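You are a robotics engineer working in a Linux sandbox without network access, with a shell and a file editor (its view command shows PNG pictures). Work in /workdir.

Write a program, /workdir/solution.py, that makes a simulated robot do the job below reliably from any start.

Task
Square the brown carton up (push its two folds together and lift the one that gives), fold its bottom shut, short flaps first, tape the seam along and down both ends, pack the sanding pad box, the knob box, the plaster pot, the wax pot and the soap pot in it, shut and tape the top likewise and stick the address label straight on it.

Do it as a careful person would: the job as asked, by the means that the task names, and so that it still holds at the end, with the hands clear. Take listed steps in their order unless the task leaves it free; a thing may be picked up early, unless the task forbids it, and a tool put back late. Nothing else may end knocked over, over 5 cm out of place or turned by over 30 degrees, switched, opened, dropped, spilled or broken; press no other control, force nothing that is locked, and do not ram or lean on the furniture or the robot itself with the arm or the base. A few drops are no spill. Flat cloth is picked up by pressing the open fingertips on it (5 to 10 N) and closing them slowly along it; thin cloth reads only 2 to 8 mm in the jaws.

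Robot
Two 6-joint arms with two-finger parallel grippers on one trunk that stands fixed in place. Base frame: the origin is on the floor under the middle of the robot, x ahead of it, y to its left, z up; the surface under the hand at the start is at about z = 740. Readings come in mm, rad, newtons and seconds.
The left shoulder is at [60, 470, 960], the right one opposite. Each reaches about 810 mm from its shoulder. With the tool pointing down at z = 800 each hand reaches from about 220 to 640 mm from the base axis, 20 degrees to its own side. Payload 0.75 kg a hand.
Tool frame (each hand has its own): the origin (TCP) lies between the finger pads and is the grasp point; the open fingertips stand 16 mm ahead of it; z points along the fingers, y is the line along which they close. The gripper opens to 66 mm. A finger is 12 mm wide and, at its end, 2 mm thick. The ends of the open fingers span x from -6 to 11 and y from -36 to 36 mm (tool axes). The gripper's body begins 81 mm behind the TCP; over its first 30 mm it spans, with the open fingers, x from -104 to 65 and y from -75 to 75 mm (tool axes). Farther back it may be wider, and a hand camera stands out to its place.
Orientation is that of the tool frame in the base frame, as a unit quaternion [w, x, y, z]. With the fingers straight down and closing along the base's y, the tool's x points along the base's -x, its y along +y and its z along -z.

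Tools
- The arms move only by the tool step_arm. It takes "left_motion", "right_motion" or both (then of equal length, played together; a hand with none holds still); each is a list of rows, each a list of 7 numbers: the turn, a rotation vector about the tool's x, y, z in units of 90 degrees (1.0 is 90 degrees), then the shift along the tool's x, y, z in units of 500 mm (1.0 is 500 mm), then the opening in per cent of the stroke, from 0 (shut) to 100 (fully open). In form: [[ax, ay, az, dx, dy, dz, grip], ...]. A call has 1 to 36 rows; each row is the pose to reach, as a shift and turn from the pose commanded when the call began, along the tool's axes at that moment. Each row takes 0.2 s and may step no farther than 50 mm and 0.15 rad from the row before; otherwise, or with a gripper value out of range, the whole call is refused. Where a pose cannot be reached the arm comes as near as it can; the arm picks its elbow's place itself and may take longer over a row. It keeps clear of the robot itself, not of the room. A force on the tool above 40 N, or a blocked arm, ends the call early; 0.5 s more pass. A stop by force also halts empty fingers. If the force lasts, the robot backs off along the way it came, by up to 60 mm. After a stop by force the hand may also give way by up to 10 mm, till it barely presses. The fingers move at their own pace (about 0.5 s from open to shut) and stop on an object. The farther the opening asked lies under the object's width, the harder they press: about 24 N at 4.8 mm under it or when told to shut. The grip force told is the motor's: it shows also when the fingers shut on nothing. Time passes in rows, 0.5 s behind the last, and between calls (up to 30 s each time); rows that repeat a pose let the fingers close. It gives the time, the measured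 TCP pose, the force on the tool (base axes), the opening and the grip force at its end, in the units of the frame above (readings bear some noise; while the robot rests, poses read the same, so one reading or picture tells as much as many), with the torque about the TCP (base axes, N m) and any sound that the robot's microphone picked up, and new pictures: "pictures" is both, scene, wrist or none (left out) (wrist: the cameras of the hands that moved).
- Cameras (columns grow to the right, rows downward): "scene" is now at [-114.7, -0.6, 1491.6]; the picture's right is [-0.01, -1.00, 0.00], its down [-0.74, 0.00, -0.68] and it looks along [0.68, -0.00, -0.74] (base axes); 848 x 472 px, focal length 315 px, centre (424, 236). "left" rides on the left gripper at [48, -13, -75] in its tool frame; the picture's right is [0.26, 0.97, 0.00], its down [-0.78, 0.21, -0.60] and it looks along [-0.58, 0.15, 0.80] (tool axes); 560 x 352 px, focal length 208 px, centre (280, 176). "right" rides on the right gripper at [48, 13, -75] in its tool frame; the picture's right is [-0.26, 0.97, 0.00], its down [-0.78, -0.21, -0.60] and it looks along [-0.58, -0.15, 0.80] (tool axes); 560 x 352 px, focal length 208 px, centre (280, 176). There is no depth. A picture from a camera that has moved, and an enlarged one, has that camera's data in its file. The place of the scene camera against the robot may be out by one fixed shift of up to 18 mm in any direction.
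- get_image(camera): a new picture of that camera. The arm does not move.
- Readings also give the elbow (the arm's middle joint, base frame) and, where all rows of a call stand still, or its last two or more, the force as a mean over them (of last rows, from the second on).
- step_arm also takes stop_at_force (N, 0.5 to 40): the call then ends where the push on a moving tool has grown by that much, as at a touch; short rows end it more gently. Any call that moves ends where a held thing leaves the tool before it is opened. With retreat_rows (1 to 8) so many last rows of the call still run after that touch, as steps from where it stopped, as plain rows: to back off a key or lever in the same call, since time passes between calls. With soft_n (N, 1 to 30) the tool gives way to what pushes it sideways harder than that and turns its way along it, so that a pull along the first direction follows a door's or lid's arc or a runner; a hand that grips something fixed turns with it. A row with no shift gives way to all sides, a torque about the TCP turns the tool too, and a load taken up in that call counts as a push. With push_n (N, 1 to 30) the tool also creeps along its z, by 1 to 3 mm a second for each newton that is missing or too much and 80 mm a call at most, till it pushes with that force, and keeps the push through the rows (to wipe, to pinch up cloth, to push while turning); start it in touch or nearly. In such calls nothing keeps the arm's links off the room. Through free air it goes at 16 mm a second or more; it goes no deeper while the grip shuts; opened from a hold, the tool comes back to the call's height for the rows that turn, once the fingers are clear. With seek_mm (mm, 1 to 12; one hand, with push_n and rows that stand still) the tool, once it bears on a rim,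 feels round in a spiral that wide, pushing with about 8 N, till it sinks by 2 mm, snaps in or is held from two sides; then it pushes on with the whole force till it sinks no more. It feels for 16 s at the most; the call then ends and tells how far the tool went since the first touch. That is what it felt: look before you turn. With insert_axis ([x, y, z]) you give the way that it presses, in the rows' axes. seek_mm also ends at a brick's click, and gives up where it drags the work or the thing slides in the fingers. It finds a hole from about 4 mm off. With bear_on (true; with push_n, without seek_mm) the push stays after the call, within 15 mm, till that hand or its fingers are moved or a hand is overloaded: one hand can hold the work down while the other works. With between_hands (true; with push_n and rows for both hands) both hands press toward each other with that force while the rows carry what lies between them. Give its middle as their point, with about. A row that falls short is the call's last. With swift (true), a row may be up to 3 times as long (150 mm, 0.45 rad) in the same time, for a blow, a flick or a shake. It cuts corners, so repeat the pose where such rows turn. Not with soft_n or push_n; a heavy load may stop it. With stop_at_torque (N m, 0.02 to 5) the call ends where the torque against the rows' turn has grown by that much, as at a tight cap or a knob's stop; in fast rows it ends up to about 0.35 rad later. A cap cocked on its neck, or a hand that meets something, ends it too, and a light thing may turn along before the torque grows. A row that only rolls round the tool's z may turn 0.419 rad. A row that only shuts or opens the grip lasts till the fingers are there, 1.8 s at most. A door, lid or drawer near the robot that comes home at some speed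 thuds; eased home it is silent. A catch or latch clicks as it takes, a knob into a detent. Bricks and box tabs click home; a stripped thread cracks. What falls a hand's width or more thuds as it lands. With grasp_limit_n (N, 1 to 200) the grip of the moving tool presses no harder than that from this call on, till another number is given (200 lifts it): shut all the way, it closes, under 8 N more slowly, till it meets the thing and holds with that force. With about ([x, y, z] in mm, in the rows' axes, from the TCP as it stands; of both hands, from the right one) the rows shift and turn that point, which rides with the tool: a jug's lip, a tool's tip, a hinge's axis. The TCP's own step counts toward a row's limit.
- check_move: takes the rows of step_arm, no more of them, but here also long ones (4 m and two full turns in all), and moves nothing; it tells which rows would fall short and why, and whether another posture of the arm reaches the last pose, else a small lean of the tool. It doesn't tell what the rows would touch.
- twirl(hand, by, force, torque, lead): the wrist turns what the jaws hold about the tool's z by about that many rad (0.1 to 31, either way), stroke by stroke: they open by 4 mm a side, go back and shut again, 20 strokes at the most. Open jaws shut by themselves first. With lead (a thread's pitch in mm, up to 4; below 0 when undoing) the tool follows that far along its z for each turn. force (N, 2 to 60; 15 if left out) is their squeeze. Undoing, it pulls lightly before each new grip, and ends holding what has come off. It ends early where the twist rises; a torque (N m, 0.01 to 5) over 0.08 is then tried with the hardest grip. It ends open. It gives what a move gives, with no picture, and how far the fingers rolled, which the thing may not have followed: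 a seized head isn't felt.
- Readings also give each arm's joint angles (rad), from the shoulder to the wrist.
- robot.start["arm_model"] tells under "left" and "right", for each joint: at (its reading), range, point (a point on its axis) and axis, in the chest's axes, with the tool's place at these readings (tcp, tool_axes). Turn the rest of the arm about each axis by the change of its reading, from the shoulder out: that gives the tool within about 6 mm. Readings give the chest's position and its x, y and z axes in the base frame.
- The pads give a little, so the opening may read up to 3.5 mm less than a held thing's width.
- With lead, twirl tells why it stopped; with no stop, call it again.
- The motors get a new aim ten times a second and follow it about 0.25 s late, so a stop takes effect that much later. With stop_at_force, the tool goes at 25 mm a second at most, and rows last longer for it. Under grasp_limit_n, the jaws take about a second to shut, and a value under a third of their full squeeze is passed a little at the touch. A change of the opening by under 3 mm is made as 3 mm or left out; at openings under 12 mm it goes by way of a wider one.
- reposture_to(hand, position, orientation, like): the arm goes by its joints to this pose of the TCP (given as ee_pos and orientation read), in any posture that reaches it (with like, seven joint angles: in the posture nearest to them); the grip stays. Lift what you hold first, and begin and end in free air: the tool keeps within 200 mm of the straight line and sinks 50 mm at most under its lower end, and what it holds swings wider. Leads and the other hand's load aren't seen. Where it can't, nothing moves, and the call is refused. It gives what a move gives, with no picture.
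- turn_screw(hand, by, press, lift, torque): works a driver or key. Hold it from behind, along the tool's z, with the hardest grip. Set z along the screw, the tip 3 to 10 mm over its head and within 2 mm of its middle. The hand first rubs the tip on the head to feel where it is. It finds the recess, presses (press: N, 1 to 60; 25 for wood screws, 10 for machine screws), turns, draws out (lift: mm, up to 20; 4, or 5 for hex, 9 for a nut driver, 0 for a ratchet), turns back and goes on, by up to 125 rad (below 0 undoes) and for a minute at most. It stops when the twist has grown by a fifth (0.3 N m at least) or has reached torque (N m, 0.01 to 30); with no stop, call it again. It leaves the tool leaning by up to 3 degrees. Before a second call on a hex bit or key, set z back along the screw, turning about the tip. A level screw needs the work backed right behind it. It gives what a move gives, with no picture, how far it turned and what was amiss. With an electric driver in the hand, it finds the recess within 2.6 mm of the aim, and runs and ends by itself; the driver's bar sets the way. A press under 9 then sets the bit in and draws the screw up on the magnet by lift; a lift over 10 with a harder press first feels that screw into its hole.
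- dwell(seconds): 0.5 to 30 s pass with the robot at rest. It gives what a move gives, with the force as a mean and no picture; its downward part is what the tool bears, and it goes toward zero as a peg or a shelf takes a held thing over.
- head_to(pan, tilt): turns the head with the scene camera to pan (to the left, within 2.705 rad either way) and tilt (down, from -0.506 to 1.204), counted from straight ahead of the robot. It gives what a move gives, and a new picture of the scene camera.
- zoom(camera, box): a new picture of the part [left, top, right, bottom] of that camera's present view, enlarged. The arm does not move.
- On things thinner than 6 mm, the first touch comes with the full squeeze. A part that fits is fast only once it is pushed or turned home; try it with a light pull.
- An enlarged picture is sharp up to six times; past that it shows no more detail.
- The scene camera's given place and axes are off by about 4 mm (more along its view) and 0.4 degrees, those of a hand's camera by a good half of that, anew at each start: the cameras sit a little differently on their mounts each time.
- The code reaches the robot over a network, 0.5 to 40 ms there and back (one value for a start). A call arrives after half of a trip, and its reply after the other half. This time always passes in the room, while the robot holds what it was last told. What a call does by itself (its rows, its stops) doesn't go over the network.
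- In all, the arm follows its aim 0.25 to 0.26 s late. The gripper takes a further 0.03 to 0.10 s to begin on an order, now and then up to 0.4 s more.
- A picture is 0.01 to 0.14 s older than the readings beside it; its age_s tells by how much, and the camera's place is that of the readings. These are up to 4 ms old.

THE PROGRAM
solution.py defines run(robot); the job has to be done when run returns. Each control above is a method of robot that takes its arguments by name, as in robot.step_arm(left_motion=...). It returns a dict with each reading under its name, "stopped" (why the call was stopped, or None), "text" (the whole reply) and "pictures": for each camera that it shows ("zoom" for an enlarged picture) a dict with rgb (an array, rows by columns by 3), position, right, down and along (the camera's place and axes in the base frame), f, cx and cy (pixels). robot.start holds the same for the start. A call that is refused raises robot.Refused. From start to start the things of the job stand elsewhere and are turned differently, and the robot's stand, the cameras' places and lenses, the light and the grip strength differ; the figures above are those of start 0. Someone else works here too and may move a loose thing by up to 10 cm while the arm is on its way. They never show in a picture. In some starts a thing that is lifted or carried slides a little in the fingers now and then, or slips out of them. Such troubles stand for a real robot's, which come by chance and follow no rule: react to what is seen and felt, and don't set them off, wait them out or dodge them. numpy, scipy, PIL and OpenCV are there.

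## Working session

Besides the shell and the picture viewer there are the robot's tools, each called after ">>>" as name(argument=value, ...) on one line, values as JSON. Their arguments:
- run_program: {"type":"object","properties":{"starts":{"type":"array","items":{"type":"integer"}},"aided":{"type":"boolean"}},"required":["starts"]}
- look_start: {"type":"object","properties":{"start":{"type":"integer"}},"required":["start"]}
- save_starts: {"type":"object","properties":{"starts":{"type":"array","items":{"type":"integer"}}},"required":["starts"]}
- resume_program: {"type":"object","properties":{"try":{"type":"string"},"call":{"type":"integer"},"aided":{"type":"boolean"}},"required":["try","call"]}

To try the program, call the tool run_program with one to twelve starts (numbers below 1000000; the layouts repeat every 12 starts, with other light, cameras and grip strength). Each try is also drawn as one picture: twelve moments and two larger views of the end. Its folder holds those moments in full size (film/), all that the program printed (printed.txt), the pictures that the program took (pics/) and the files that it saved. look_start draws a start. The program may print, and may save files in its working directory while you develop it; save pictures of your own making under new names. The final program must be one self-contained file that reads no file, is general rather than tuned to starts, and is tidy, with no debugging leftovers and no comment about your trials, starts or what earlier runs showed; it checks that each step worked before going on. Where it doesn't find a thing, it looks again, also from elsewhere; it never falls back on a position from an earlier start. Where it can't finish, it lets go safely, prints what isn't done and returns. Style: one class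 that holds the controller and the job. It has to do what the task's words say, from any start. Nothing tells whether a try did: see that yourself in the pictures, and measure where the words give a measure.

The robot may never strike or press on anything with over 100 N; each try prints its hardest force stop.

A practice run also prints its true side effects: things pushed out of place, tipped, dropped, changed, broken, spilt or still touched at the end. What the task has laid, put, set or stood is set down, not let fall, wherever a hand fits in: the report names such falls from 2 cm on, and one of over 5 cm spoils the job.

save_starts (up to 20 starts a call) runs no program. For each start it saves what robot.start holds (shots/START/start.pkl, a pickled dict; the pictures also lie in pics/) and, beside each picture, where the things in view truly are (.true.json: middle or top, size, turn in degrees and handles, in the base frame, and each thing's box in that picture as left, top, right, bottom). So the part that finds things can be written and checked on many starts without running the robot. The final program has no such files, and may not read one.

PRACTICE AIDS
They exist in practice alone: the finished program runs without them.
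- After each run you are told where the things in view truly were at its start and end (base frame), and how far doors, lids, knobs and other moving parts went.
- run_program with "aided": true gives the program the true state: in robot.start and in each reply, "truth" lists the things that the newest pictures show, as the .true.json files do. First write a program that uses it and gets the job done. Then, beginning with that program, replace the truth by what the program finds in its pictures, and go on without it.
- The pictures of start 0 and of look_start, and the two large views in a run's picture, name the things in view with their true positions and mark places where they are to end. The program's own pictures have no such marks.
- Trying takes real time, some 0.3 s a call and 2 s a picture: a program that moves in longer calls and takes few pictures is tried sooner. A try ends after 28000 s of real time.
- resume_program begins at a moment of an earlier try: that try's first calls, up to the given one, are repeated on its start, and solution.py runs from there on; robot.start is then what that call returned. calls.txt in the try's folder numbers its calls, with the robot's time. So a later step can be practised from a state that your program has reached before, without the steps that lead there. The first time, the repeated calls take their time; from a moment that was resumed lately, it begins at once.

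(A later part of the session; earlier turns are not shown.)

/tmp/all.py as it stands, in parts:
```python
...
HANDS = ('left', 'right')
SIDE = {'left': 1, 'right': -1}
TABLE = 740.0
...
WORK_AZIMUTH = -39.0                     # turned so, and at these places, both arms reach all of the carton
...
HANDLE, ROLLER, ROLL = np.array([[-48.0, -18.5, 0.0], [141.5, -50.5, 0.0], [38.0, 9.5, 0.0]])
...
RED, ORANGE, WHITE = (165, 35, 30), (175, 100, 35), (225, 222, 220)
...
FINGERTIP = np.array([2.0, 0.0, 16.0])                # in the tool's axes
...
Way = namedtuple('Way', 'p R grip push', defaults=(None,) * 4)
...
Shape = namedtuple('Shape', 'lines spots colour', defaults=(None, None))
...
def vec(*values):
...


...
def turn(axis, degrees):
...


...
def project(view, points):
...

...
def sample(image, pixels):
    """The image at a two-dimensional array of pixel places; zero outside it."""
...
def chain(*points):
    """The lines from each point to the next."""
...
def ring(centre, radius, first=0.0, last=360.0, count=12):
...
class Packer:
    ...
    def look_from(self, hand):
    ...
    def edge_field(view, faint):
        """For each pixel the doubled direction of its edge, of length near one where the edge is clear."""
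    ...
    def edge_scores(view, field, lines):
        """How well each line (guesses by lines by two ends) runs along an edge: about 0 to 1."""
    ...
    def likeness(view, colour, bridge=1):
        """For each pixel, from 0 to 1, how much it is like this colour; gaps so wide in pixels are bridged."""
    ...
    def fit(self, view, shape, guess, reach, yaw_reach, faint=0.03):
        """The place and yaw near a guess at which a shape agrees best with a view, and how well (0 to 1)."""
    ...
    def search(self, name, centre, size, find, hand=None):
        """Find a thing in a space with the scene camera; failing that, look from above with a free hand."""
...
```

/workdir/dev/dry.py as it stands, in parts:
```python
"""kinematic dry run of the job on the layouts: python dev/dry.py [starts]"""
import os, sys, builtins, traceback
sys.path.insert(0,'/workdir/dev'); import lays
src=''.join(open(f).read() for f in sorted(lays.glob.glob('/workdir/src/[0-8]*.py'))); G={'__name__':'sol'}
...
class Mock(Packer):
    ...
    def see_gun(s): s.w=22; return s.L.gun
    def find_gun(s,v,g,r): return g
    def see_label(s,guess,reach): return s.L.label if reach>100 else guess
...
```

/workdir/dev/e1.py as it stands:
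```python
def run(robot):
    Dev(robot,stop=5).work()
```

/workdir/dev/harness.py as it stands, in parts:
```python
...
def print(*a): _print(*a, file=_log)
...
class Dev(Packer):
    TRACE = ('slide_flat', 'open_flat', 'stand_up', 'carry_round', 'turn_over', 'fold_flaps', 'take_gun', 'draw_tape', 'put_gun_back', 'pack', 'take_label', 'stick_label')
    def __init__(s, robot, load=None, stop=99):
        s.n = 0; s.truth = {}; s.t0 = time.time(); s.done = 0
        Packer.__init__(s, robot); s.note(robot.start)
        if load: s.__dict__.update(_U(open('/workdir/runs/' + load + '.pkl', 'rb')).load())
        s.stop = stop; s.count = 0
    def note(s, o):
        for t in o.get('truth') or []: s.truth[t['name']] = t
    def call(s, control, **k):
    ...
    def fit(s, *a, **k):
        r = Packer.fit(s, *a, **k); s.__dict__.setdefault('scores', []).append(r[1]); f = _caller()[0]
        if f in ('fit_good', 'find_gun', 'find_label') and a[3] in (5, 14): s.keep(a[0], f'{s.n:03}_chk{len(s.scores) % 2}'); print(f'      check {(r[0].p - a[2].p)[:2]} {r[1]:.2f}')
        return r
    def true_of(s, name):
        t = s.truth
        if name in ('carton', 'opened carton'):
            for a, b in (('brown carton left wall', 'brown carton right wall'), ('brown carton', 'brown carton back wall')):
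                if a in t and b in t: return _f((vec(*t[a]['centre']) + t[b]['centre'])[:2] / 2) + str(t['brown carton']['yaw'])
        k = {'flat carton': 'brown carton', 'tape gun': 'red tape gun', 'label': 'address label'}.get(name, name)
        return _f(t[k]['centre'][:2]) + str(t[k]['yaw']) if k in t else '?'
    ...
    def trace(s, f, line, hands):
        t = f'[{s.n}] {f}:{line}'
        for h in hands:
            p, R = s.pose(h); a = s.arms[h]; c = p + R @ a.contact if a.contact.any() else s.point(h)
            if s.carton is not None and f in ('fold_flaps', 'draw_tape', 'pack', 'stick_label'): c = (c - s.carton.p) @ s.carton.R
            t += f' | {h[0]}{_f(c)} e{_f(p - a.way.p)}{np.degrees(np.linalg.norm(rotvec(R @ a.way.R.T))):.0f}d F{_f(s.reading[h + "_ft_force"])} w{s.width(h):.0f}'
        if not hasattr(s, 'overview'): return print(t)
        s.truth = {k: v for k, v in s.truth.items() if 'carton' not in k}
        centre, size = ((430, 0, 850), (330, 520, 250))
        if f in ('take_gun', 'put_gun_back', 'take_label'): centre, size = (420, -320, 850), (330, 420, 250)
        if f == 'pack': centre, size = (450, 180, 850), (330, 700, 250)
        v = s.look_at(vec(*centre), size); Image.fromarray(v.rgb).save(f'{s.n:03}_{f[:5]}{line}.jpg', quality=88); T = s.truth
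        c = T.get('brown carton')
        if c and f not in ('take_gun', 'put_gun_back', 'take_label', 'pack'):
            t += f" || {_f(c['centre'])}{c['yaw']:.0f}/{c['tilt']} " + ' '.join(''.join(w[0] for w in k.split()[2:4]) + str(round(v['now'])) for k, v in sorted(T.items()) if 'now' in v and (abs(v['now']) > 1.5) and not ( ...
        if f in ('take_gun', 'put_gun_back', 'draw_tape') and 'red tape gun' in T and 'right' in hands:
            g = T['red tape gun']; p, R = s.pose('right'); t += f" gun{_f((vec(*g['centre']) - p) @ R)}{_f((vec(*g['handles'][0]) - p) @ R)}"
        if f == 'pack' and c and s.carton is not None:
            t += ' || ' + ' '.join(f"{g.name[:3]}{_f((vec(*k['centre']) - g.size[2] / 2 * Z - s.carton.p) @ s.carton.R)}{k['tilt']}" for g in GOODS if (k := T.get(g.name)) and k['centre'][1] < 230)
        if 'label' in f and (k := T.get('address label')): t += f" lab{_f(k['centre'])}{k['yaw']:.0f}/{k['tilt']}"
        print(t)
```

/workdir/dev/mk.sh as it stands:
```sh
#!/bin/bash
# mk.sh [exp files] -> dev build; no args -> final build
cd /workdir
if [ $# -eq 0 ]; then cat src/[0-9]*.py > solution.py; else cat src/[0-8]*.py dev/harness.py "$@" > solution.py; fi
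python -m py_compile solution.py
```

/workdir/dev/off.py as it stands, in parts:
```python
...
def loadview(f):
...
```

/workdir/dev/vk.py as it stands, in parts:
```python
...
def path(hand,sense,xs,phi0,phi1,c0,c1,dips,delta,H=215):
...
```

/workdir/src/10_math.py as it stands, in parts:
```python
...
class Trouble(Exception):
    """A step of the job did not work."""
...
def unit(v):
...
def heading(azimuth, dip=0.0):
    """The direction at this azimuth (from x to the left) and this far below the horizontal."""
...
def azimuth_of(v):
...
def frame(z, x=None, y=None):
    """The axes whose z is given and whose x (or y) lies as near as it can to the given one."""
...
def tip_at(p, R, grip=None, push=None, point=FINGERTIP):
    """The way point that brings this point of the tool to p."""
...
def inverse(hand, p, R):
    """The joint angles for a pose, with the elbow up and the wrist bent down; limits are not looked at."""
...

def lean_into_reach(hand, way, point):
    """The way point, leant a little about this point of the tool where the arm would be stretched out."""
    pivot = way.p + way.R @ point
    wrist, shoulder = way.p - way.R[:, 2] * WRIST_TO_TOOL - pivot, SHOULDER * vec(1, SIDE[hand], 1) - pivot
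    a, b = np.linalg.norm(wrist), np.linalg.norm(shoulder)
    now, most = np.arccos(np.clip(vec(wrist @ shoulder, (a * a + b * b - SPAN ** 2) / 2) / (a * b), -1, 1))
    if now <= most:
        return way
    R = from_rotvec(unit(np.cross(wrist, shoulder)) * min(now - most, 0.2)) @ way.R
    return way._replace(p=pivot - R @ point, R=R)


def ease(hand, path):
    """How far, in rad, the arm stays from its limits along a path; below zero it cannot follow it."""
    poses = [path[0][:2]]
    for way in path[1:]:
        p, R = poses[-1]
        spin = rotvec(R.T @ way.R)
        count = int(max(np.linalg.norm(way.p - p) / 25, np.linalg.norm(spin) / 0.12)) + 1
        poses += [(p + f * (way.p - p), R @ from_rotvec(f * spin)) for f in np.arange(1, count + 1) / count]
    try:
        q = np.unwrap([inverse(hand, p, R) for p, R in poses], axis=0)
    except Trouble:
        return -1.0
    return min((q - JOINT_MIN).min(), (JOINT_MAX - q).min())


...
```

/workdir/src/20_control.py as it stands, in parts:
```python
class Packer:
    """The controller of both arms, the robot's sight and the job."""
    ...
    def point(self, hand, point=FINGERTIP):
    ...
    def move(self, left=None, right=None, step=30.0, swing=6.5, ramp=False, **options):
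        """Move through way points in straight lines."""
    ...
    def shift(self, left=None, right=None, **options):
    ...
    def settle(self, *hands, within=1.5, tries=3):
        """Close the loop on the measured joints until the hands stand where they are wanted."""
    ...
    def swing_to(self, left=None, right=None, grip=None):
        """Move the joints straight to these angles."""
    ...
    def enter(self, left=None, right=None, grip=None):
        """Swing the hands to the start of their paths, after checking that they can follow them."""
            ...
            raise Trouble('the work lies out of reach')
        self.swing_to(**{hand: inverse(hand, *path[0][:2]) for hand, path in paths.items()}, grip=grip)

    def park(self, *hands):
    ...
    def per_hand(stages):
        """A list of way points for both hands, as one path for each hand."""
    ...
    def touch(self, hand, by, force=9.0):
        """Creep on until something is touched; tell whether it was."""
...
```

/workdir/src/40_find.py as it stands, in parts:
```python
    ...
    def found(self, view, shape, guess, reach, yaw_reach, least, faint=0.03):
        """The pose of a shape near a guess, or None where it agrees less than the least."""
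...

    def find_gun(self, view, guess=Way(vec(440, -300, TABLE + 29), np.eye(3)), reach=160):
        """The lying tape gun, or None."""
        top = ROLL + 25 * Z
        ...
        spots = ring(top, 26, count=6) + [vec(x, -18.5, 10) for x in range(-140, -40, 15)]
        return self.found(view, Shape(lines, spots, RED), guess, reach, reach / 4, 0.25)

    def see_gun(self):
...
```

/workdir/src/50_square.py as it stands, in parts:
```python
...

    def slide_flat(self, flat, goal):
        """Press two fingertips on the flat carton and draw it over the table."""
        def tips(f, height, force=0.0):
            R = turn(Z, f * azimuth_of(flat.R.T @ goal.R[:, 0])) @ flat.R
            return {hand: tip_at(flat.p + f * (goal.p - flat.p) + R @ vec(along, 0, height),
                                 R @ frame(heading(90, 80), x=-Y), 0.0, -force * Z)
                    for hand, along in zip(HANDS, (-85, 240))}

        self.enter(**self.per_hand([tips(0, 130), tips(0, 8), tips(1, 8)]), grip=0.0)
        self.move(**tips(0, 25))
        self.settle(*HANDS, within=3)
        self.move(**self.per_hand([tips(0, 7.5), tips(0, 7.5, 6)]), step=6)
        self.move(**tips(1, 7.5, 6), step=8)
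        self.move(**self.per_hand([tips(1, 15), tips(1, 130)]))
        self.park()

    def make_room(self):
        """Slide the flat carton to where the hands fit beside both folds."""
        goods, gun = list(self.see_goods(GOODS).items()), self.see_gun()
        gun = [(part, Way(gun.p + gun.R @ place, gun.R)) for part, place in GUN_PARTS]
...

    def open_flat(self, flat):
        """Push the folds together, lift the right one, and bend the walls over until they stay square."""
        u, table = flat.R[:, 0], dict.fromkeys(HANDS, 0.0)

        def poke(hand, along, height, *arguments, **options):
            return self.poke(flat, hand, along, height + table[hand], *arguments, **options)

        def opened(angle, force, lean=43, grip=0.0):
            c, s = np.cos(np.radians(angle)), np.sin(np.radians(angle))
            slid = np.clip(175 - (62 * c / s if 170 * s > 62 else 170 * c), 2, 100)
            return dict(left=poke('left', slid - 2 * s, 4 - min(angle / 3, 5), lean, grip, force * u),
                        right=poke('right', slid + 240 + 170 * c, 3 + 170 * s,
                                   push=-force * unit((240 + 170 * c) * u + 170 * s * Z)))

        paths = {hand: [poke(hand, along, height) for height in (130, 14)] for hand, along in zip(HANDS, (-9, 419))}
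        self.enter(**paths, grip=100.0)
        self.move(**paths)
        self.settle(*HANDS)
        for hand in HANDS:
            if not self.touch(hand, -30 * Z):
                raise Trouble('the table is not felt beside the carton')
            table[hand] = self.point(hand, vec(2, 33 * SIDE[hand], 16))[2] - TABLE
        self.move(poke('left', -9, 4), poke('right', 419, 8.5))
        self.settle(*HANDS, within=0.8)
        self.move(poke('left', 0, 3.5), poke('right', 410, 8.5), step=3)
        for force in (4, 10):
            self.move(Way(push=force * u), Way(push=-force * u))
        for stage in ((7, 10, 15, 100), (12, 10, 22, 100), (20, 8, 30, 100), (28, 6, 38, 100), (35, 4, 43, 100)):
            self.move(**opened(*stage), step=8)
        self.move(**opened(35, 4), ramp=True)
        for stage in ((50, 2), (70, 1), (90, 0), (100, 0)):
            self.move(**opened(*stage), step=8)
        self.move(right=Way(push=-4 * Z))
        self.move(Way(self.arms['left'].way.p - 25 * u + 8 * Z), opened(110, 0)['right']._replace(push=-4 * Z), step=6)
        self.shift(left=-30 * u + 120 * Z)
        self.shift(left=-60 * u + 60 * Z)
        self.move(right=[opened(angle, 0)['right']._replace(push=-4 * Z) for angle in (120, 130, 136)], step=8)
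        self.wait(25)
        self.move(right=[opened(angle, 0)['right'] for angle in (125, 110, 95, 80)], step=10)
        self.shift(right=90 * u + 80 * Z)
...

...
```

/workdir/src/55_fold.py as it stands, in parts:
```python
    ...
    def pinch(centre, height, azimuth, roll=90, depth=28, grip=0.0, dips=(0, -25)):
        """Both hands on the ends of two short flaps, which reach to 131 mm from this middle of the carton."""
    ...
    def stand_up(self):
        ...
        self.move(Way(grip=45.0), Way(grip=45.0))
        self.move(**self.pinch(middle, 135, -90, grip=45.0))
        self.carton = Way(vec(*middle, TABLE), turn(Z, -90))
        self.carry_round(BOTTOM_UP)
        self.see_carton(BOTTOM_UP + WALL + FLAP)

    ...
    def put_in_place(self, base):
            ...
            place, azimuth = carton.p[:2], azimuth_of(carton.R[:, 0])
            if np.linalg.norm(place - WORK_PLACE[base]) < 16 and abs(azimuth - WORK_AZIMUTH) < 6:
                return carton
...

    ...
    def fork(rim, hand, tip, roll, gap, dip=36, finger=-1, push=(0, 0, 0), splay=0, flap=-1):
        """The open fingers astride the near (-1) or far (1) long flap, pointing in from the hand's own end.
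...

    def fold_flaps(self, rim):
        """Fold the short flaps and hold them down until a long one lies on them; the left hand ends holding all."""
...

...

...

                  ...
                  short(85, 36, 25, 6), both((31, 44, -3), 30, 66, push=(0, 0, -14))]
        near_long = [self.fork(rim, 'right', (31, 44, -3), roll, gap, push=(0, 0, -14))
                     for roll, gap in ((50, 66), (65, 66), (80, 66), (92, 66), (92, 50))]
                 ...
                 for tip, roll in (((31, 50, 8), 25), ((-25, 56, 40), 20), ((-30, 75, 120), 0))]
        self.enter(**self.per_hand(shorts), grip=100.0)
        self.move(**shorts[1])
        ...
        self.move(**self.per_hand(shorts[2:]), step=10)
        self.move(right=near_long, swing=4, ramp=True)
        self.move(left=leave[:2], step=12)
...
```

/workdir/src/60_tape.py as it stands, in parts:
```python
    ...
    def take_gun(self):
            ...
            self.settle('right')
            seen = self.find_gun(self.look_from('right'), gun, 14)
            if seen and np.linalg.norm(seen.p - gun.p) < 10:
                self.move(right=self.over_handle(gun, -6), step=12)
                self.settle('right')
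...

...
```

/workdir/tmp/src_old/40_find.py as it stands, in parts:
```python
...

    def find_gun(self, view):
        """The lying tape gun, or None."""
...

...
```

```bash
cd /workdir
python - <<'E'
import sys; sys.path.insert(0,'/workdir/dev'); from off import *
for f in ('056_start0/207_chk0',)+tuple(g[5:-5] for g in glob.glob('runs/056_start2/*chk*.view')[:1]):
    v,T=loadview('runs/'+f); g=T['red tape gun']; gun=Way(vec(*g['centre'][:2],769),turn(Z,g['yaw']))
    top=ROLL+25*Z
    for nm,lines in (('roll',chain(*ring(top,53,130,230,5))+chain(*ring(top,36.5,130,230,5))),('old',chain((-25,-8,-12),(-148,-8,-12))+chain((-25,-27.5,11),(-148,-27.5,11))),('h',[((-35,b,c),(-145,b,c)) for b in (-8,-29) for c in (-12,0,11)])):
        pose,sc=P.fit(v,Shape(lines),gun,14,3.5); print(f,nm,pose.p-gun.p,round(sc,2),P.edge_scores(v,P.edge_field(v,.03),(np.array(lines,float)@pose.R.T+pose.p)[None]).round(2))
    sp=np.array([vec(x,-18.5,10) for x in range(-140,-40,15)])@gun.R.T+gun.p; print(sample(v.rgb,project(v,sp)[None]).mean(1), sample(P.likeness(v,RED),project(v,sp)[None]).mean())
E
```

```text
056_start0/207_chk0 roll [-2.7  4.8  0. ] 0.87 [[0.8 0.8 0.9 0.9 0.9 0.9 1.  1.  0.9 0.9]]
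056_start0/207_chk0 old [-10.2   5.7   0. ] 0.75 [[0.8 0.8]]
056_start0/207_chk0 h [-10.8   2.3   0. ] 0.73 [[0.5 0.7 0.8 0.8 0.8 0.9]]
[[183.9  76.6  75.4]] 0.24497005
056_start2/190_chk0 roll [-5.7 -5.6  0. ] 0.83 [[0.7 0.8 0.8 0.9 0.9 0.8 0.9 1.  0.9 0.6]]
056_start2/190_chk0 old [-14.7  -0.7   0. ] 0.74 [[0.8 0.7]]
056_start2/190_chk0 h [-11.1  -3.4   0. ] 0.7 [[0.3 0.8 0.9 0.8 0.8 0.8]]
[[145.7  51.7  45.1]] 0.4159229
```

```bash
cd /workdir; python - <<'E'
import re,numpy as np
for s in (0,2,4,7,9):
    L=[l for l in open(f'runs/056_start{s}/log.txt') if re.search('open_flat:(26|28)',l)][1:]; o=[]
    for l,lean in zip(L,(15,15,22,30,38,43)):
        a,b=[np.array(eval(m),float) for m in re.findall(r' [lr](\([-\d,]+\))',l)]; u=(b-a)*[1,1,0]; u/=np.linalg.norm(u)
        f=lambda d,sg:33*(sg*u*np.cos(np.radians(d))-np.array([0,0,np.sin(np.radians(d))]))
        o.append(f"{np.linalg.norm(b+f(15,1)-a-f(lean,-1)):.1f}/{l.split('lw')[-1].strip()}")
    print(s,o)
E
```

```text
0 ['408.2/2', '408.6/6', '406.3/11', '402.9/19', '397.8/28', '391.3/34']
2 ['409.3/2', '410.3/6', '408.0/10', '404.7/18', '398.6/28', '393.5/34']
4 ['411.5/2', '411.2/6', '409.9/11', '407.4/18', '401.4/28', '395.2/35']
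7 ['409.1/2', '408.8/6', '408.4/10', '403.7/18', '397.0/28', '391.1/35']
9 ['408.0/2', '408.5/2', '407.8/2', '408.2/2', '408.0/2', '409.2/2']
```

```bash
cd /workdir; python - <<'E'
def sub(p,a,b):
    s=open(p).read(); assert s.count(a)==1,(p,a,s.count(a)); open(p,'w').write(s.replace(a,b))
def between(p,a,b,new):
    s=open(p).read(); i=s.index(a); j=s.index(b,i); open(p,'w').write(s[:i]+new+s[j:])
sub('src/10_math.py',"q = np.unwrap([inverse(hand, p, R) for p, R in poses], axis=0)","q = np.unwrap([inverse(hand, *lean_into_reach(hand, Way(p, R))[:2]) for p, R in poses], axis=0)")
sub('src/10_math.py',"def lean_into_reach(hand, way, point):","def lean_into_reach(hand, way, point=0 * Z):")
sub('src/20_control.py',"self.swing_to(**{hand: inverse(hand, *path[0][:2]) for hand, path in paths.items()}, grip=grip)",
 "self.swing_to(**{hand: inverse(hand, *lean_into_reach(hand, path[0])[:2]) for hand, path in paths.items()},\n                      grip=grip)")
p='src/50_square.py'
between(p,"    def slide_flat(","    def make_room",'''    def slide_flat(self, flat, goal):
        """Press two fingertips on the flat carton and draw it over the table."""
        def tips(f, above, force=0.0):
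            R = turn(Z, f * azimuth_of(flat.R.T @ goal.R[:, 0])) @ flat.R
            return {hand: tip_at(flat.p + f * (goal.p - flat.p) + R @ vec(along, 0, height + above),
                                 R @ frame(heading(90, 80), x=-Y), 0.0, -force * Z)
                    for hand, along, height in zip(HANDS, (-85, 240), (8, 13))}

        self.enter(**self.per_hand([tips(0, 120), tips(0, 0), tips(1, 0)]), grip=0.0)
        self.move(**tips(0, 15))
        self.settle(*HANDS, within=3)
        self.move(**self.per_hand([tips(0, 0), tips(0, 0, 6)]), step=6)
        self.move(**tips(1, 0, 6), step=8)
        for _ in range(2):
            self.shift(**{hand: (way.p - self.pose(hand)[0]) * (X + Y) for hand, way in tips(1, 0).items()}, step=4)
        self.move(**self.per_hand([tips(1, 8), tips(1, 120)]))
        self.park()

''')
between(p,"    def open_flat(","        self.move(**opened(35, 4), ramp=True)",'''    def open_flat(self, flat):
        """Push the folds together, lift the right one, and bend the walls over until they stay square."""
        u, table = flat.R[:, 0], dict.fromkeys(HANDS, 0.0)

        def poke(hand, along, height, *arguments, **options):
            return self.poke(flat, hand, along, height + table[hand], *arguments, **options)

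        def outer_tip(hand):
            return self.point(hand, vec(2, 33 * SIDE[hand], 16))

        def opened(angle, force, lean=43, grip=0.0):
            c, s = np.cos(np.radians(angle)), np.sin(np.radians(angle))
            slid = np.clip(175 - (62 * c / s if 170 * s > 62 else 170 * c), 2, 100)
            return dict(left=poke('left', slid - 2 * s, -0.5, lean, grip, force * u),
                        right=poke('right', slid + 240 + 170 * c, 3 + 170 * s,
                                   push=-force * unit((240 + 170 * c) * u + 170 * s * Z)))

        paths = {hand: [poke(hand, along, height) for height in (130, 14)] for hand, along in zip(HANDS, (-9, 419))}
        self.enter(**paths, grip=100.0)
        self.move(**paths)
        self.settle(*HANDS)
        for hand in HANDS:
            if not self.touch(hand, -30 * Z):
                raise Trouble('the table is not felt beside the carton')
            table[hand] = outer_tip(hand)[2] - TABLE
        self.move(poke('left', -9, 1), poke('right', 419, 9))
        self.settle(*HANDS, within=0.8)
        self.move(poke('left', 0, 0), poke('right', 410, 9), step=3)
        for force in (4, 12):
            self.move(Way(push=force * u), Way(push=-force * u))
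        apart = np.linalg.norm(outer_tip('left') - outer_tip('right'))
        first = [opened(*stage, 100) for stage in ((2, 12, 15), (7, 12, 15), (12, 10, 22), (20, 8, 30), (28, 6, 38))]
        self.move(**self.per_hand(first[1:]), step=6)
        if np.linalg.norm(outer_tip('left') - outer_tip('right')) > apart - 5:
            self.move(**self.per_hand(first[::-1]), step=8)
            self.move(**{hand: path[::-1] for hand, path in paths.items()}, step=10)
            raise Trouble('the carton only tilts')
        self.move(**opened(35, 4, 43, 100), step=8)
''')
sub(p,'''        for stage in ((50, 2), (70, 1), (90, 0), (100, 0)):
            self.move(**opened(*stage), step=8)
''','''        self.move(**self.per_hand([opened(*stage) for stage in ((50, 2), (70, 1), (90, 0), (100, 0))]), step=8)
''')
p='src/55_fold.py'
sub(p,'''        self.move(**self.pinch(middle, 135, -90, grip=45.0))
        self.carton = Way(vec(*middle, TABLE), turn(Z, -90))
''','''        self.carton = Way(vec(*middle, TABLE) + 7 * X, turn(Z, -89))
        self.move(**self.pinch(self.carton.p[:2], 135, -89, grip=45.0))
''')
sub(p,"< 16 and abs(azimuth - WORK_AZIMUTH) < 6:","< 12 and abs(azimuth - WORK_AZIMUTH) < 4:")
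between(p,"    def fold_flaps(","        near_long = ",'''    def short_flap(self, rim, hand, angle, radius, force=0.0):
        """The inner finger on a short flap that is bent to this angle, so far from its hinge."""
        c, s = np.cos(np.radians(angle)), np.sin(np.radians(angle))
        return self.fork(rim, hand, (radius * s - 7 * c, 44, radius * c + 9 * s - 4),
                         np.interp(angle, [0, 60, 85], [10, 18, 25]), 66, push=(force * c, 0, -force * s),
                         splay=np.interp(angle, [-15, 60], [8, 0]))

    def crease_short_flaps(self, rim):
        """Bend one short flap after the other, while the other hand backs the carton up lower down."""
        def both(bent, backing):
            return {hand: self.short_flap(rim, hand, *(bent if hand == bender else backing)) for hand in HANDS}

        bender = 'right'
        start = [both((-8, 135), (-8, 135)), both((-10, 66), (-25, 22))]
        self.enter(**self.per_hand(start), grip=100.0)
        self.move(**start[1])
        for bender in ('right', 'left'):
            self.move(**both((-10, 66), (-35, 16)), step=15)
            self.settle(*HANDS, within=2.5)
            self.move(**self.per_hand([both((2, 66), (10, 12)), both((18, 66, 4), (10, 12, 4)),
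                                       both((40, 65, 4), (10, 12, 3)), both((70, 62, 4), (10, 12, 1))]), step=8)
            self.move(**self.per_hand([both((40, 62), (10, 12)), both((10, 55), (-35, 16))]), step=15)

    def fold_flaps(self, rim):
        """Fold the short flaps and hold them down until a long one lies on them; the left hand ends holding all."""
        def far_long(angle, roll, force, radius=64):
            c, s = np.cos(np.radians(angle)), np.sin(np.radians(angle))
            return self.fork(rim, 'left', (65, radius * s - 4 * c, radius * c + 6 * s), roll, 66, 42, 1,
                             (0, force * c, -force * s), flap=1)

        shorts = {hand: [self.short_flap(rim, hand, *stage) for stage in ((10, 50), (35, 46), (60, 42, 4), (85, 36, 6))]
                  + [self.fork(rim, hand, (31, 44, -3), 30, 66, push=(0, 0, -14))] for hand in HANDS}
''')
between(p,"        self.enter(**self.per_hand(shorts), grip=100.0)","        self.move(right=near_long","""        self.crease_short_flaps(rim)
        self.move(**shorts, step=10)
""")
p='src/40_find.py'
sub(p,'''    def find_gun(self, view, guess=Way(vec(440, -300, TABLE + 29), np.eye(3)), reach=160):''','''    def find_gun(self, view):''')
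sub(p,"Shape(lines, spots, RED), guess, reach, reach / 4, 0.25)\n",'''Shape(lines, spots, RED), Way(vec(440, -300, TABLE + 29), np.eye(3)), 160, 40, 0.25)

    def gun_below(self, gun):
        """Where the right hand, which is over the handle, sees the gun; None if it is not about there."""
        lines = [line for radius in (53, 36.5) for line in chain(*ring(ROLL + 25 * Z, radius, 130, 230, 5))]
        lines += 3 * [((-35, across, 11), (-145, across, 11)) for across in (-8, -29)]
        return self.found(self.look_from('right'), Shape(lines), gun, 14, 3, 0.6)
''')
p='src/60_tape.py'
sub(p,'''            seen = self.find_gun(self.look_from('right'), gun, 14)
            if seen and np.linalg.norm(seen.p - gun.p) < 10:
''','''            seen = self.gun_below(gun)
            if seen:
                gun = seen
''')
p='dev/dry.py'
sub(p,"def find_gun(s,v,g,r): return g","def gun_below(s,g): return g\n    def point(s,h,c=FINGERTIP): s.k=getattr(s,'k',0)+1; return Packer.point(s,h,c)")
p='dev/harness.py'
sub(p,"'fold_flaps', 'take_gun'","'fold_flaps', 'crease_short_flaps', 'take_gun'")
sub(p,"('fold_flaps', 'draw_tape', 'pack', 'stick_label')","('fold_flaps', 'crease_short_flaps', 'draw_tape', 'pack', 'stick_label')")
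sub(p,"('fit_good', 'find_gun', 'find_label')","('fit_good', 'gun_below', 'find_label')")
E
python dev/dry.py 0 9 | grep -v "goal\|limit6\|pack:\|deck"
```

```text
bottom draw_tape:1080 HANDS 0:13 9:13
he top draw_tape:1072 right leaflet swing 0:14
he top draw_tape:1080 HANDS 0:13 9:13
```

```bash
cd /workdir; cat > dev/ed.py <<'E'
import os; os.chdir('/workdir')
def sub(p,a,b):
    s=open(p).read(); assert s.count(a)==1,(p,a,s.count(a)); open(p,'w').write(s.replace(a,b))
def between(p,a,b,new):
    s=open(p).read(); i=s.index(a); j=s.index(b,i); open(p,'w').write(s[:i]+new+s[j:])
E
python - <<'E'
import sys; sys.path.insert(0,'/workdir/dev'); from ed import *
between('src/55_fold.py',"    def crease_short_flaps(","    def fold_flaps(",'''    def crease_short_flaps(self, rim):
        """Bend one short flap after the other, while the other hand backs the carton up at its far wall."""
        above = {hand: self.short_flap(rim, hand, -8, 135) for hand in HANDS}
        self.enter(**self.per_hand([above]), grip=100.0)
        for bending, backing in (HANDS[::-1], HANDS):
            stages = [{bending: self.short_flap(rim, bending, angle, radius, force),
                       backing: self.fork(rim, backing, (inward, 44, -5), 10, 66, push=(back, 0, 0), splay=6)}
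                      for angle, radius, force, inward, back in (
                          (-10, 66, 0, -17, 0), (2, 66, 0, -7, 0), (18, 66, 4, -7, 4), (40, 65, 4, -7, 3),
                          (70, 62, 4, -7, 1), (40, 62, 0, -7, 0), (10, 55, 0, -17, 0))]
            self.move(**stages[0], step=20)
            self.settle(*HANDS, within=2.5)
            self.move(**self.per_hand(stages[1:5]), step=8)
            self.move(**self.per_hand(stages[5:]), step=15)

''')
E
python dev/dry.py 0 | grep -v "goal\|limit6\|pack:\|deck"; dev/mk.sh dev/e1.py
```

```text
bottom draw_tape:1079 HANDS 0:13
he top draw_tape:1071 right leaflet swing 0:14
he top draw_tape:1079 HANDS 0:13
```

>>> run_program(starts=[4,7,9], aided=true)

```text
start 4: the program ran to its end; ended at 250 s after 179 calls; force stops 0; side effects: parcel right bottom is still touched; parcel front bottom is still touched; picture: runs/058_start4/film.png
truly, at the start (base frame, mm): brown carton middle [429.0, 63.0, 742.0], turned -96.0 degrees; sanding pad box middle [489.0, 376.0, 766.0], turned -14.0 degrees; brown carton inside top [384.0, 68.0, 828.0], turned -96.0 degrees; knob box middle [425.0, 301.0, 769.0], turned -14.0 degrees; plaster pot middle [469.0, 473.0, 780.0], turned -14.0 degrees; wax pot middle [508.0, 280.0, 769.0], turned -14.0 degrees; soap pot middle [554.0, 452.0, 783.0], turned -14.0 degrees; address label middle [494.0, -502.0, 815.0], turned -94.0 degrees; brown carton back bottom flap middle [316.0, -95.0, 752.0], turned to 0.0 degrees (shut 90.0, open 0.0); brown carton back wall middle [410.0, -105.0, 752.0], turned to 178.0 degrees (shut 90.0, open 0.0); brown carton front bottom flap middle [335.0, 74.0, 742.0], turned to 0.0 degrees (shut 90.0, open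 0.0); brown carton back top flap middle [503.0, -116.0, 752.0], turned to 0.0 degrees (shut 90.0, open 0.0); brown carton left bottom flap middle [343.0, 108.0, 749.0], turned to 0.0 degrees (shut 90.0, open 0.0); brown carton left wall middle [432.0, 98.0, 749.0], turned to 2.0 degrees (shut 90.0, open 0.0); brown carton front top flap middle [522.0, 53.0, 742.0], turned to 0.0 degrees (shut 90.0, open 0.0); goods board middle [489.0, 376.0, 744.0], turned -14.0 degrees
truly, at the end (base frame, mm): brown carton middle [348.0, -116.0, 876.0], turned -39.0 degrees; sanding pad box middle [489.0, 376.0, 766.0], turned -14.0 degrees; knob box middle [425.0, 301.0, 769.0], turned -14.0 degrees; plaster pot middle [469.0, 473.0, 780.0], turned -14.0 degrees; wax pot middle [508.0, 280.0, 769.0], turned -14.0 degrees; soap pot middle [554.0, 452.0, 783.0], turned -14.0 degrees; address label middle [494.0, -502.0, 815.0], turned -94.0 degrees; brown carton right bottom flap middle [465.0, -99.0, 914.0], turned to 102.1 degrees (shut 90.0, open 0.0); brown carton front bottom flap middle [372.0, -86.0, 948.0], turned to 61.4 degrees (shut 90.0, open 0.0); brown carton right wall middle [498.0, -125.0, 876.0], turned to 89.7 degrees (shut 90.0, open 0.0); brown carton left bottom flap middle [342.0, 1.0, 925.0], turned to 88.2 degrees (shut 90.0, open 0.0); brown carton left wall middle [308.0, 28.0, 876.0], turned to 89.7 degrees (shut 90.0, open 0.0); brown carton back bottom flap middle [458.0, 19.0, 970.0], turned to -0.2 degrees (shut 90.0, open 0.0); brown carton back wall middle [458.0, 19.0, 876.0], turned to 90.3 degrees (shut 90.0, open 0.0); brown carton right top flap middle [498.0, -125.0, 787.0], turned to 0.0 degrees (shut 90.0, open 0.0); brown carton front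 top flap middle [349.0, -115.0, 783.0], turned to 1.4 degrees (shut 90.0, open 0.0)
truly, parts that move: brown carton back bottom flap turns from 90 (shut) to 0 (open) degrees: 0 at the start, -0.2 to 0.1 on the way, -0.2 at the end; brown carton back wall turns from 90 (shut) to 0 (open) degrees: 178 at the start, 45 to 178 on the way, 90.3 at the end; brown carton front bottom flap turns from 90 (shut) to 0 (open) degrees: 0 at the start, 0 to 61.5 on the way, 61.4 at the end; brown carton back top flap turns from 90 (shut) to 0 (open) degrees: 0 at the start, 0 to 0.1 on the way, 0.1 at the end; brown carton left bottom flap turns from 90 (shut) to 0 (open) degrees: 0 at the start, -1.5 to 107 on the way, 88.2 at the end; brown carton left wall turns from 90 (shut) to 0 (open) degrees: 2 at the start, 2 to 135 on the way, 89.7 at the end; brown carton front top flap turns from 90 (shut) to 0 (open) degrees: 0 at the start, 0 to 2.4 on the way, 1.4 at the end; brown carton left top flap turns from 90 (shut) to 0 (open) degrees: 0 at the start, -0.1 to 0 on the way, -0.1 at the end

start 7: the program ran to its end; ended at 255 s after 181 calls; force stops 0; side effects: parcel back bottom is still touched; picture: runs/058_start7/film.png
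truly, at the start (base frame, mm): brown carton middle [471.0, 67.0, 742.0], turned -107.0 degrees; sanding pad box middle [400.0, 382.0, 766.0], turned -179.0 degrees; brown carton inside top [429.0, 80.0, 828.0], turned -107.0 degrees; knob box middle [442.0, 471.0, 769.0], turned -179.0 degrees; plaster pot middle [443.0, 293.0, 780.0], turned -179.0 degrees; wax pot middle [356.0, 470.0, 769.0], turned -179.0 degrees; soap pot middle [356.0, 292.0, 783.0], turned -179.0 degrees; address label middle [448.0, -448.0, 815.0], turned -84.0 degrees; brown carton back bottom flap middle [332.0, -68.0, 752.0], turned to 0.0 degrees (shut 90.0, open 0.0); brown carton back wall middle [421.0, -96.0, 752.0], turned to 178.0 degrees (shut 90.0, open 0.0); brown carton front bottom flap middle [381.0, 94.0, 742.0], turned to 0.0 degrees (shut 90.0, open 0.0); brown carton left bottom flap middle [395.0, 127.0, 749.0], turned to 0.0 degrees (shut 90.0, open 0.0); brown carton left wall middle [481.0, 100.0, 749.0], turned to 2.0 degrees (shut 90.0, open 0.0); brown carton back top flap middle [511.0, -123.0, 752.0], turned to 0.0 degrees (shut 90.0, open 0.0); goods board middle [400.0, 382.0, 744.0], turned -179.0 degrees; brown carton front top flap middle [561.0, 39.0, 742.0], turned to 0.0 degrees (shut 90.0, open 0.0)
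truly, at the end (base frame, mm): brown carton middle [297.0, -110.0, 903.0], turned -5.0 degrees; sanding pad box middle [400.0, 382.0, 766.0], turned -179.0 degrees; brown carton inside top [302.0, -15.0, 921.0], turned -5.0 degrees; knob box middle [442.0, 471.0, 769.0], turned -179.0 degrees; plaster pot middle [443.0, 293.0, 780.0], turned -179.0 degrees; wax pot middle [356.0, 470.0, 769.0], turned -179.0 degrees; soap pot middle [356.0, 292.0, 783.0], turned -179.0 degrees; address label middle [448.0, -448.0, 815.0], turned -84.0 degrees; brown carton back bottom flap middle [307.0, 28.0, 913.0], turned to 93.0 degrees (shut 90.0, open 0.0); brown carton back wall middle [315.0, 55.0, 854.0], turned to 90.3 degrees (shut 90.0, open 0.0); brown carton right bottom flap middle [422.0, -11.0, 976.0], turned to -1.4 degrees (shut 90.0, open 0.0); brown carton front bottom flap middle [291.0, -83.0, 992.0], turned to 0.7 degrees (shut 90.0, open 0.0); brown carton right wall middle [427.0, -37.0, 890.0], turned to 89.7 degrees (shut 90.0, open 0.0); brown carton left bottom flap middle [178.0, 8.0, 953.0], turned to -1.4 degrees (shut 90.0, open 0.0); brown carton back top flap middle [318.0, 9.0, 777.0], turned to 30.9 degrees (shut 90.0, open 0.0); brown carton left wall middle [185.0, -18.0, 868.0], turned to 89.7 degrees (shut 90.0, open 0.0)
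truly, parts that move: brown carton back bottom flap turns from 90 (shut) to 0 (open) degrees: 0 at the start, -8.9 to 93 on the way, 93 at the end; brown carton back wall turns from 90 (shut) to 0 (open) degrees: 178 at the start, 45 to 178 on the way, 90.3 at the end; brown carton front bottom flap turns from 90 (shut) to 0 (open) degrees: 0 at the start, -1.4 to 1.1 on the way, 0.7 at the end; brown carton left bottom flap turns from 90 (shut) to 0 (open) degrees: 0 at the start, -6 to 2.1 on the way, -1.4 at the end; brown carton left wall turns from 90 (shut) to 0 (open) degrees: 2 at the start, 2 to 135 on the way, 89.7 at the end; brown carton back top flap turns from 90 (shut) to 0 (open) degrees: 0 at the start, 0 to 39.2 on the way, 30.9 at the end; brown carton front top flap turns from 90 (shut) to 0 (open) degrees: 0 at the start, -0.7 to 1.8 on the way, -0.7 at the end; brown carton left top flap turns from 90 (shut) to 0 (open) degrees: 0 at the start, -0.1 to 0 on the way, -0.1 at the end

start 9: the program ran to its end; ended at 118 s after 87 calls; force stops 0; side effects: none; picture: runs/058_start9/film.png
truly, at the start (base frame, mm): brown carton middle [398.0, 42.0, 742.0], turned -83.0 degrees; sanding pad box middle [431.0, 379.0, 766.0], turned -166.0 degrees; brown carton inside top [354.0, 37.0, 828.0], turned -83.0 degrees; knob box middle [453.0, 474.0, 769.0], turned -166.0 degrees; plaster pot middle [493.0, 301.0, 780.0], turned -166.0 degrees; wax pot middle [370.0, 454.0, 769.0], turned -166.0 degrees; soap pot middle [409.0, 281.0, 783.0], turned -166.0 degrees; address label middle [330.0, -505.0, 815.0], turned -90.0 degrees; brown carton left bottom flap middle [305.0, 67.0, 749.0], turned to 0.0 degrees (shut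 90.0, open 0.0); brown carton front bottom flap middle [305.0, 31.0, 742.0], turned to 0.0 degrees (shut 90.0, open 0.0); brown carton left wall middle [394.0, 77.0, 749.0], turned to 2.0 degrees (shut 90.0, open 0.0); brown carton back bottom flap middle [325.0, -137.0, 752.0], turned to 0.0 degrees (shut 90.0, open 0.0); brown carton left top flap middle [483.0, 88.0, 749.0], turned to 0.0 degrees (shut 90.0, open 0.0); brown carton back wall middle [418.0, -126.0, 752.0], turned to 178.0 degrees (shut 90.0, open 0.0); brown carton front top flap middle [491.0, 53.0, 742.0], turned to 0.0 degrees (shut 90.0, open 0.0); goods board middle [431.0, 379.0, 744.0], turned -166.0 degrees
truly, at the end (base frame, mm): brown carton middle [417.0, 42.0, 742.0], turned -96.0 degrees; sanding pad box middle [431.0, 379.0, 766.0], turned -166.0 degrees; brown carton inside top [373.0, 47.0, 828.0], turned -96.0 degrees; knob box middle [453.0, 474.0, 769.0], turned -166.0 degrees; plaster pot middle [493.0, 301.0, 780.0], turned -166.0 degrees; wax pot middle [370.0, 454.0, 769.0], turned -166.0 degrees; soap pot middle [409.0, 281.0, 783.0], turned -166.0 degrees; address label middle [330.0, -505.0, 815.0], turned -90.0 degrees; brown carton left wall middle [421.0, 77.0, 749.0], turned to 2.6 degrees (shut 90.0, open 0.0); brown carton left bottom flap middle [332.0, 87.0, 749.0], turned to 0.0 degrees (shut 90.0, open 0.0); brown carton right bottom flap middle [305.0, -151.0, 746.0], turned to 0.0 degrees (shut 90.0, open 0.0); brown carton back wall middle [398.0, -126.0, 753.0], turned to 177.4 degrees (shut 90.0, open 0.0); red tape gun middle [405.0, -332.0, 769.0], turned 8.0 degrees; brown carton back bottom flap middle [305.0, -116.0, 753.0], turned to 0.0 degrees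 (shut 90.0, open 0.0); brown carton front bottom flap middle [324.0, 53.0, 742.0], turned to 0.1 degrees (shut 90.0, open 0.0); brown carton left top flap middle [510.0, 67.0, 749.0], turned to 0.0 degrees (shut 90.0, open 0.0)
truly, parts that move: brown carton left bottom flap turns from 90 (shut) to 0 (open) degrees: 0 at the start, 0 to 0 on the way, 0 at the end; brown carton front bottom flap turns from 90 (shut) to 0 (open) degrees: 0 at the start, 0 to 0.1 on the way, 0.1 at the end; brown carton left wall turns from 90 (shut) to 0 (open) degrees: 2 at the start, 2 to 2.6 on the way, 2.6 at the end; brown carton back bottom flap turns from 90 (shut) to 0 (open) degrees: 0 at the start, 0 to 0 on the way, 0 at the end; brown carton left top flap turns from 90 (shut) to 0 (open) degrees: 0 at the start, 0 to 0 on the way, 0 at the end; brown carton back wall turns from 90 (shut) to 0 (open) degrees: 178 at the start, 177.4 to 178 on the way, 177.4 at the end; brown carton front top flap turns from 90 (shut) to 0 (open) degrees: 0 at the start, 0 to 0 on the way, 0 at the end; brown carton back top flap turns from 90 (shut) to 0 (open) degrees: 0 at the start, 0 to 0 on the way, 0 at the end
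```

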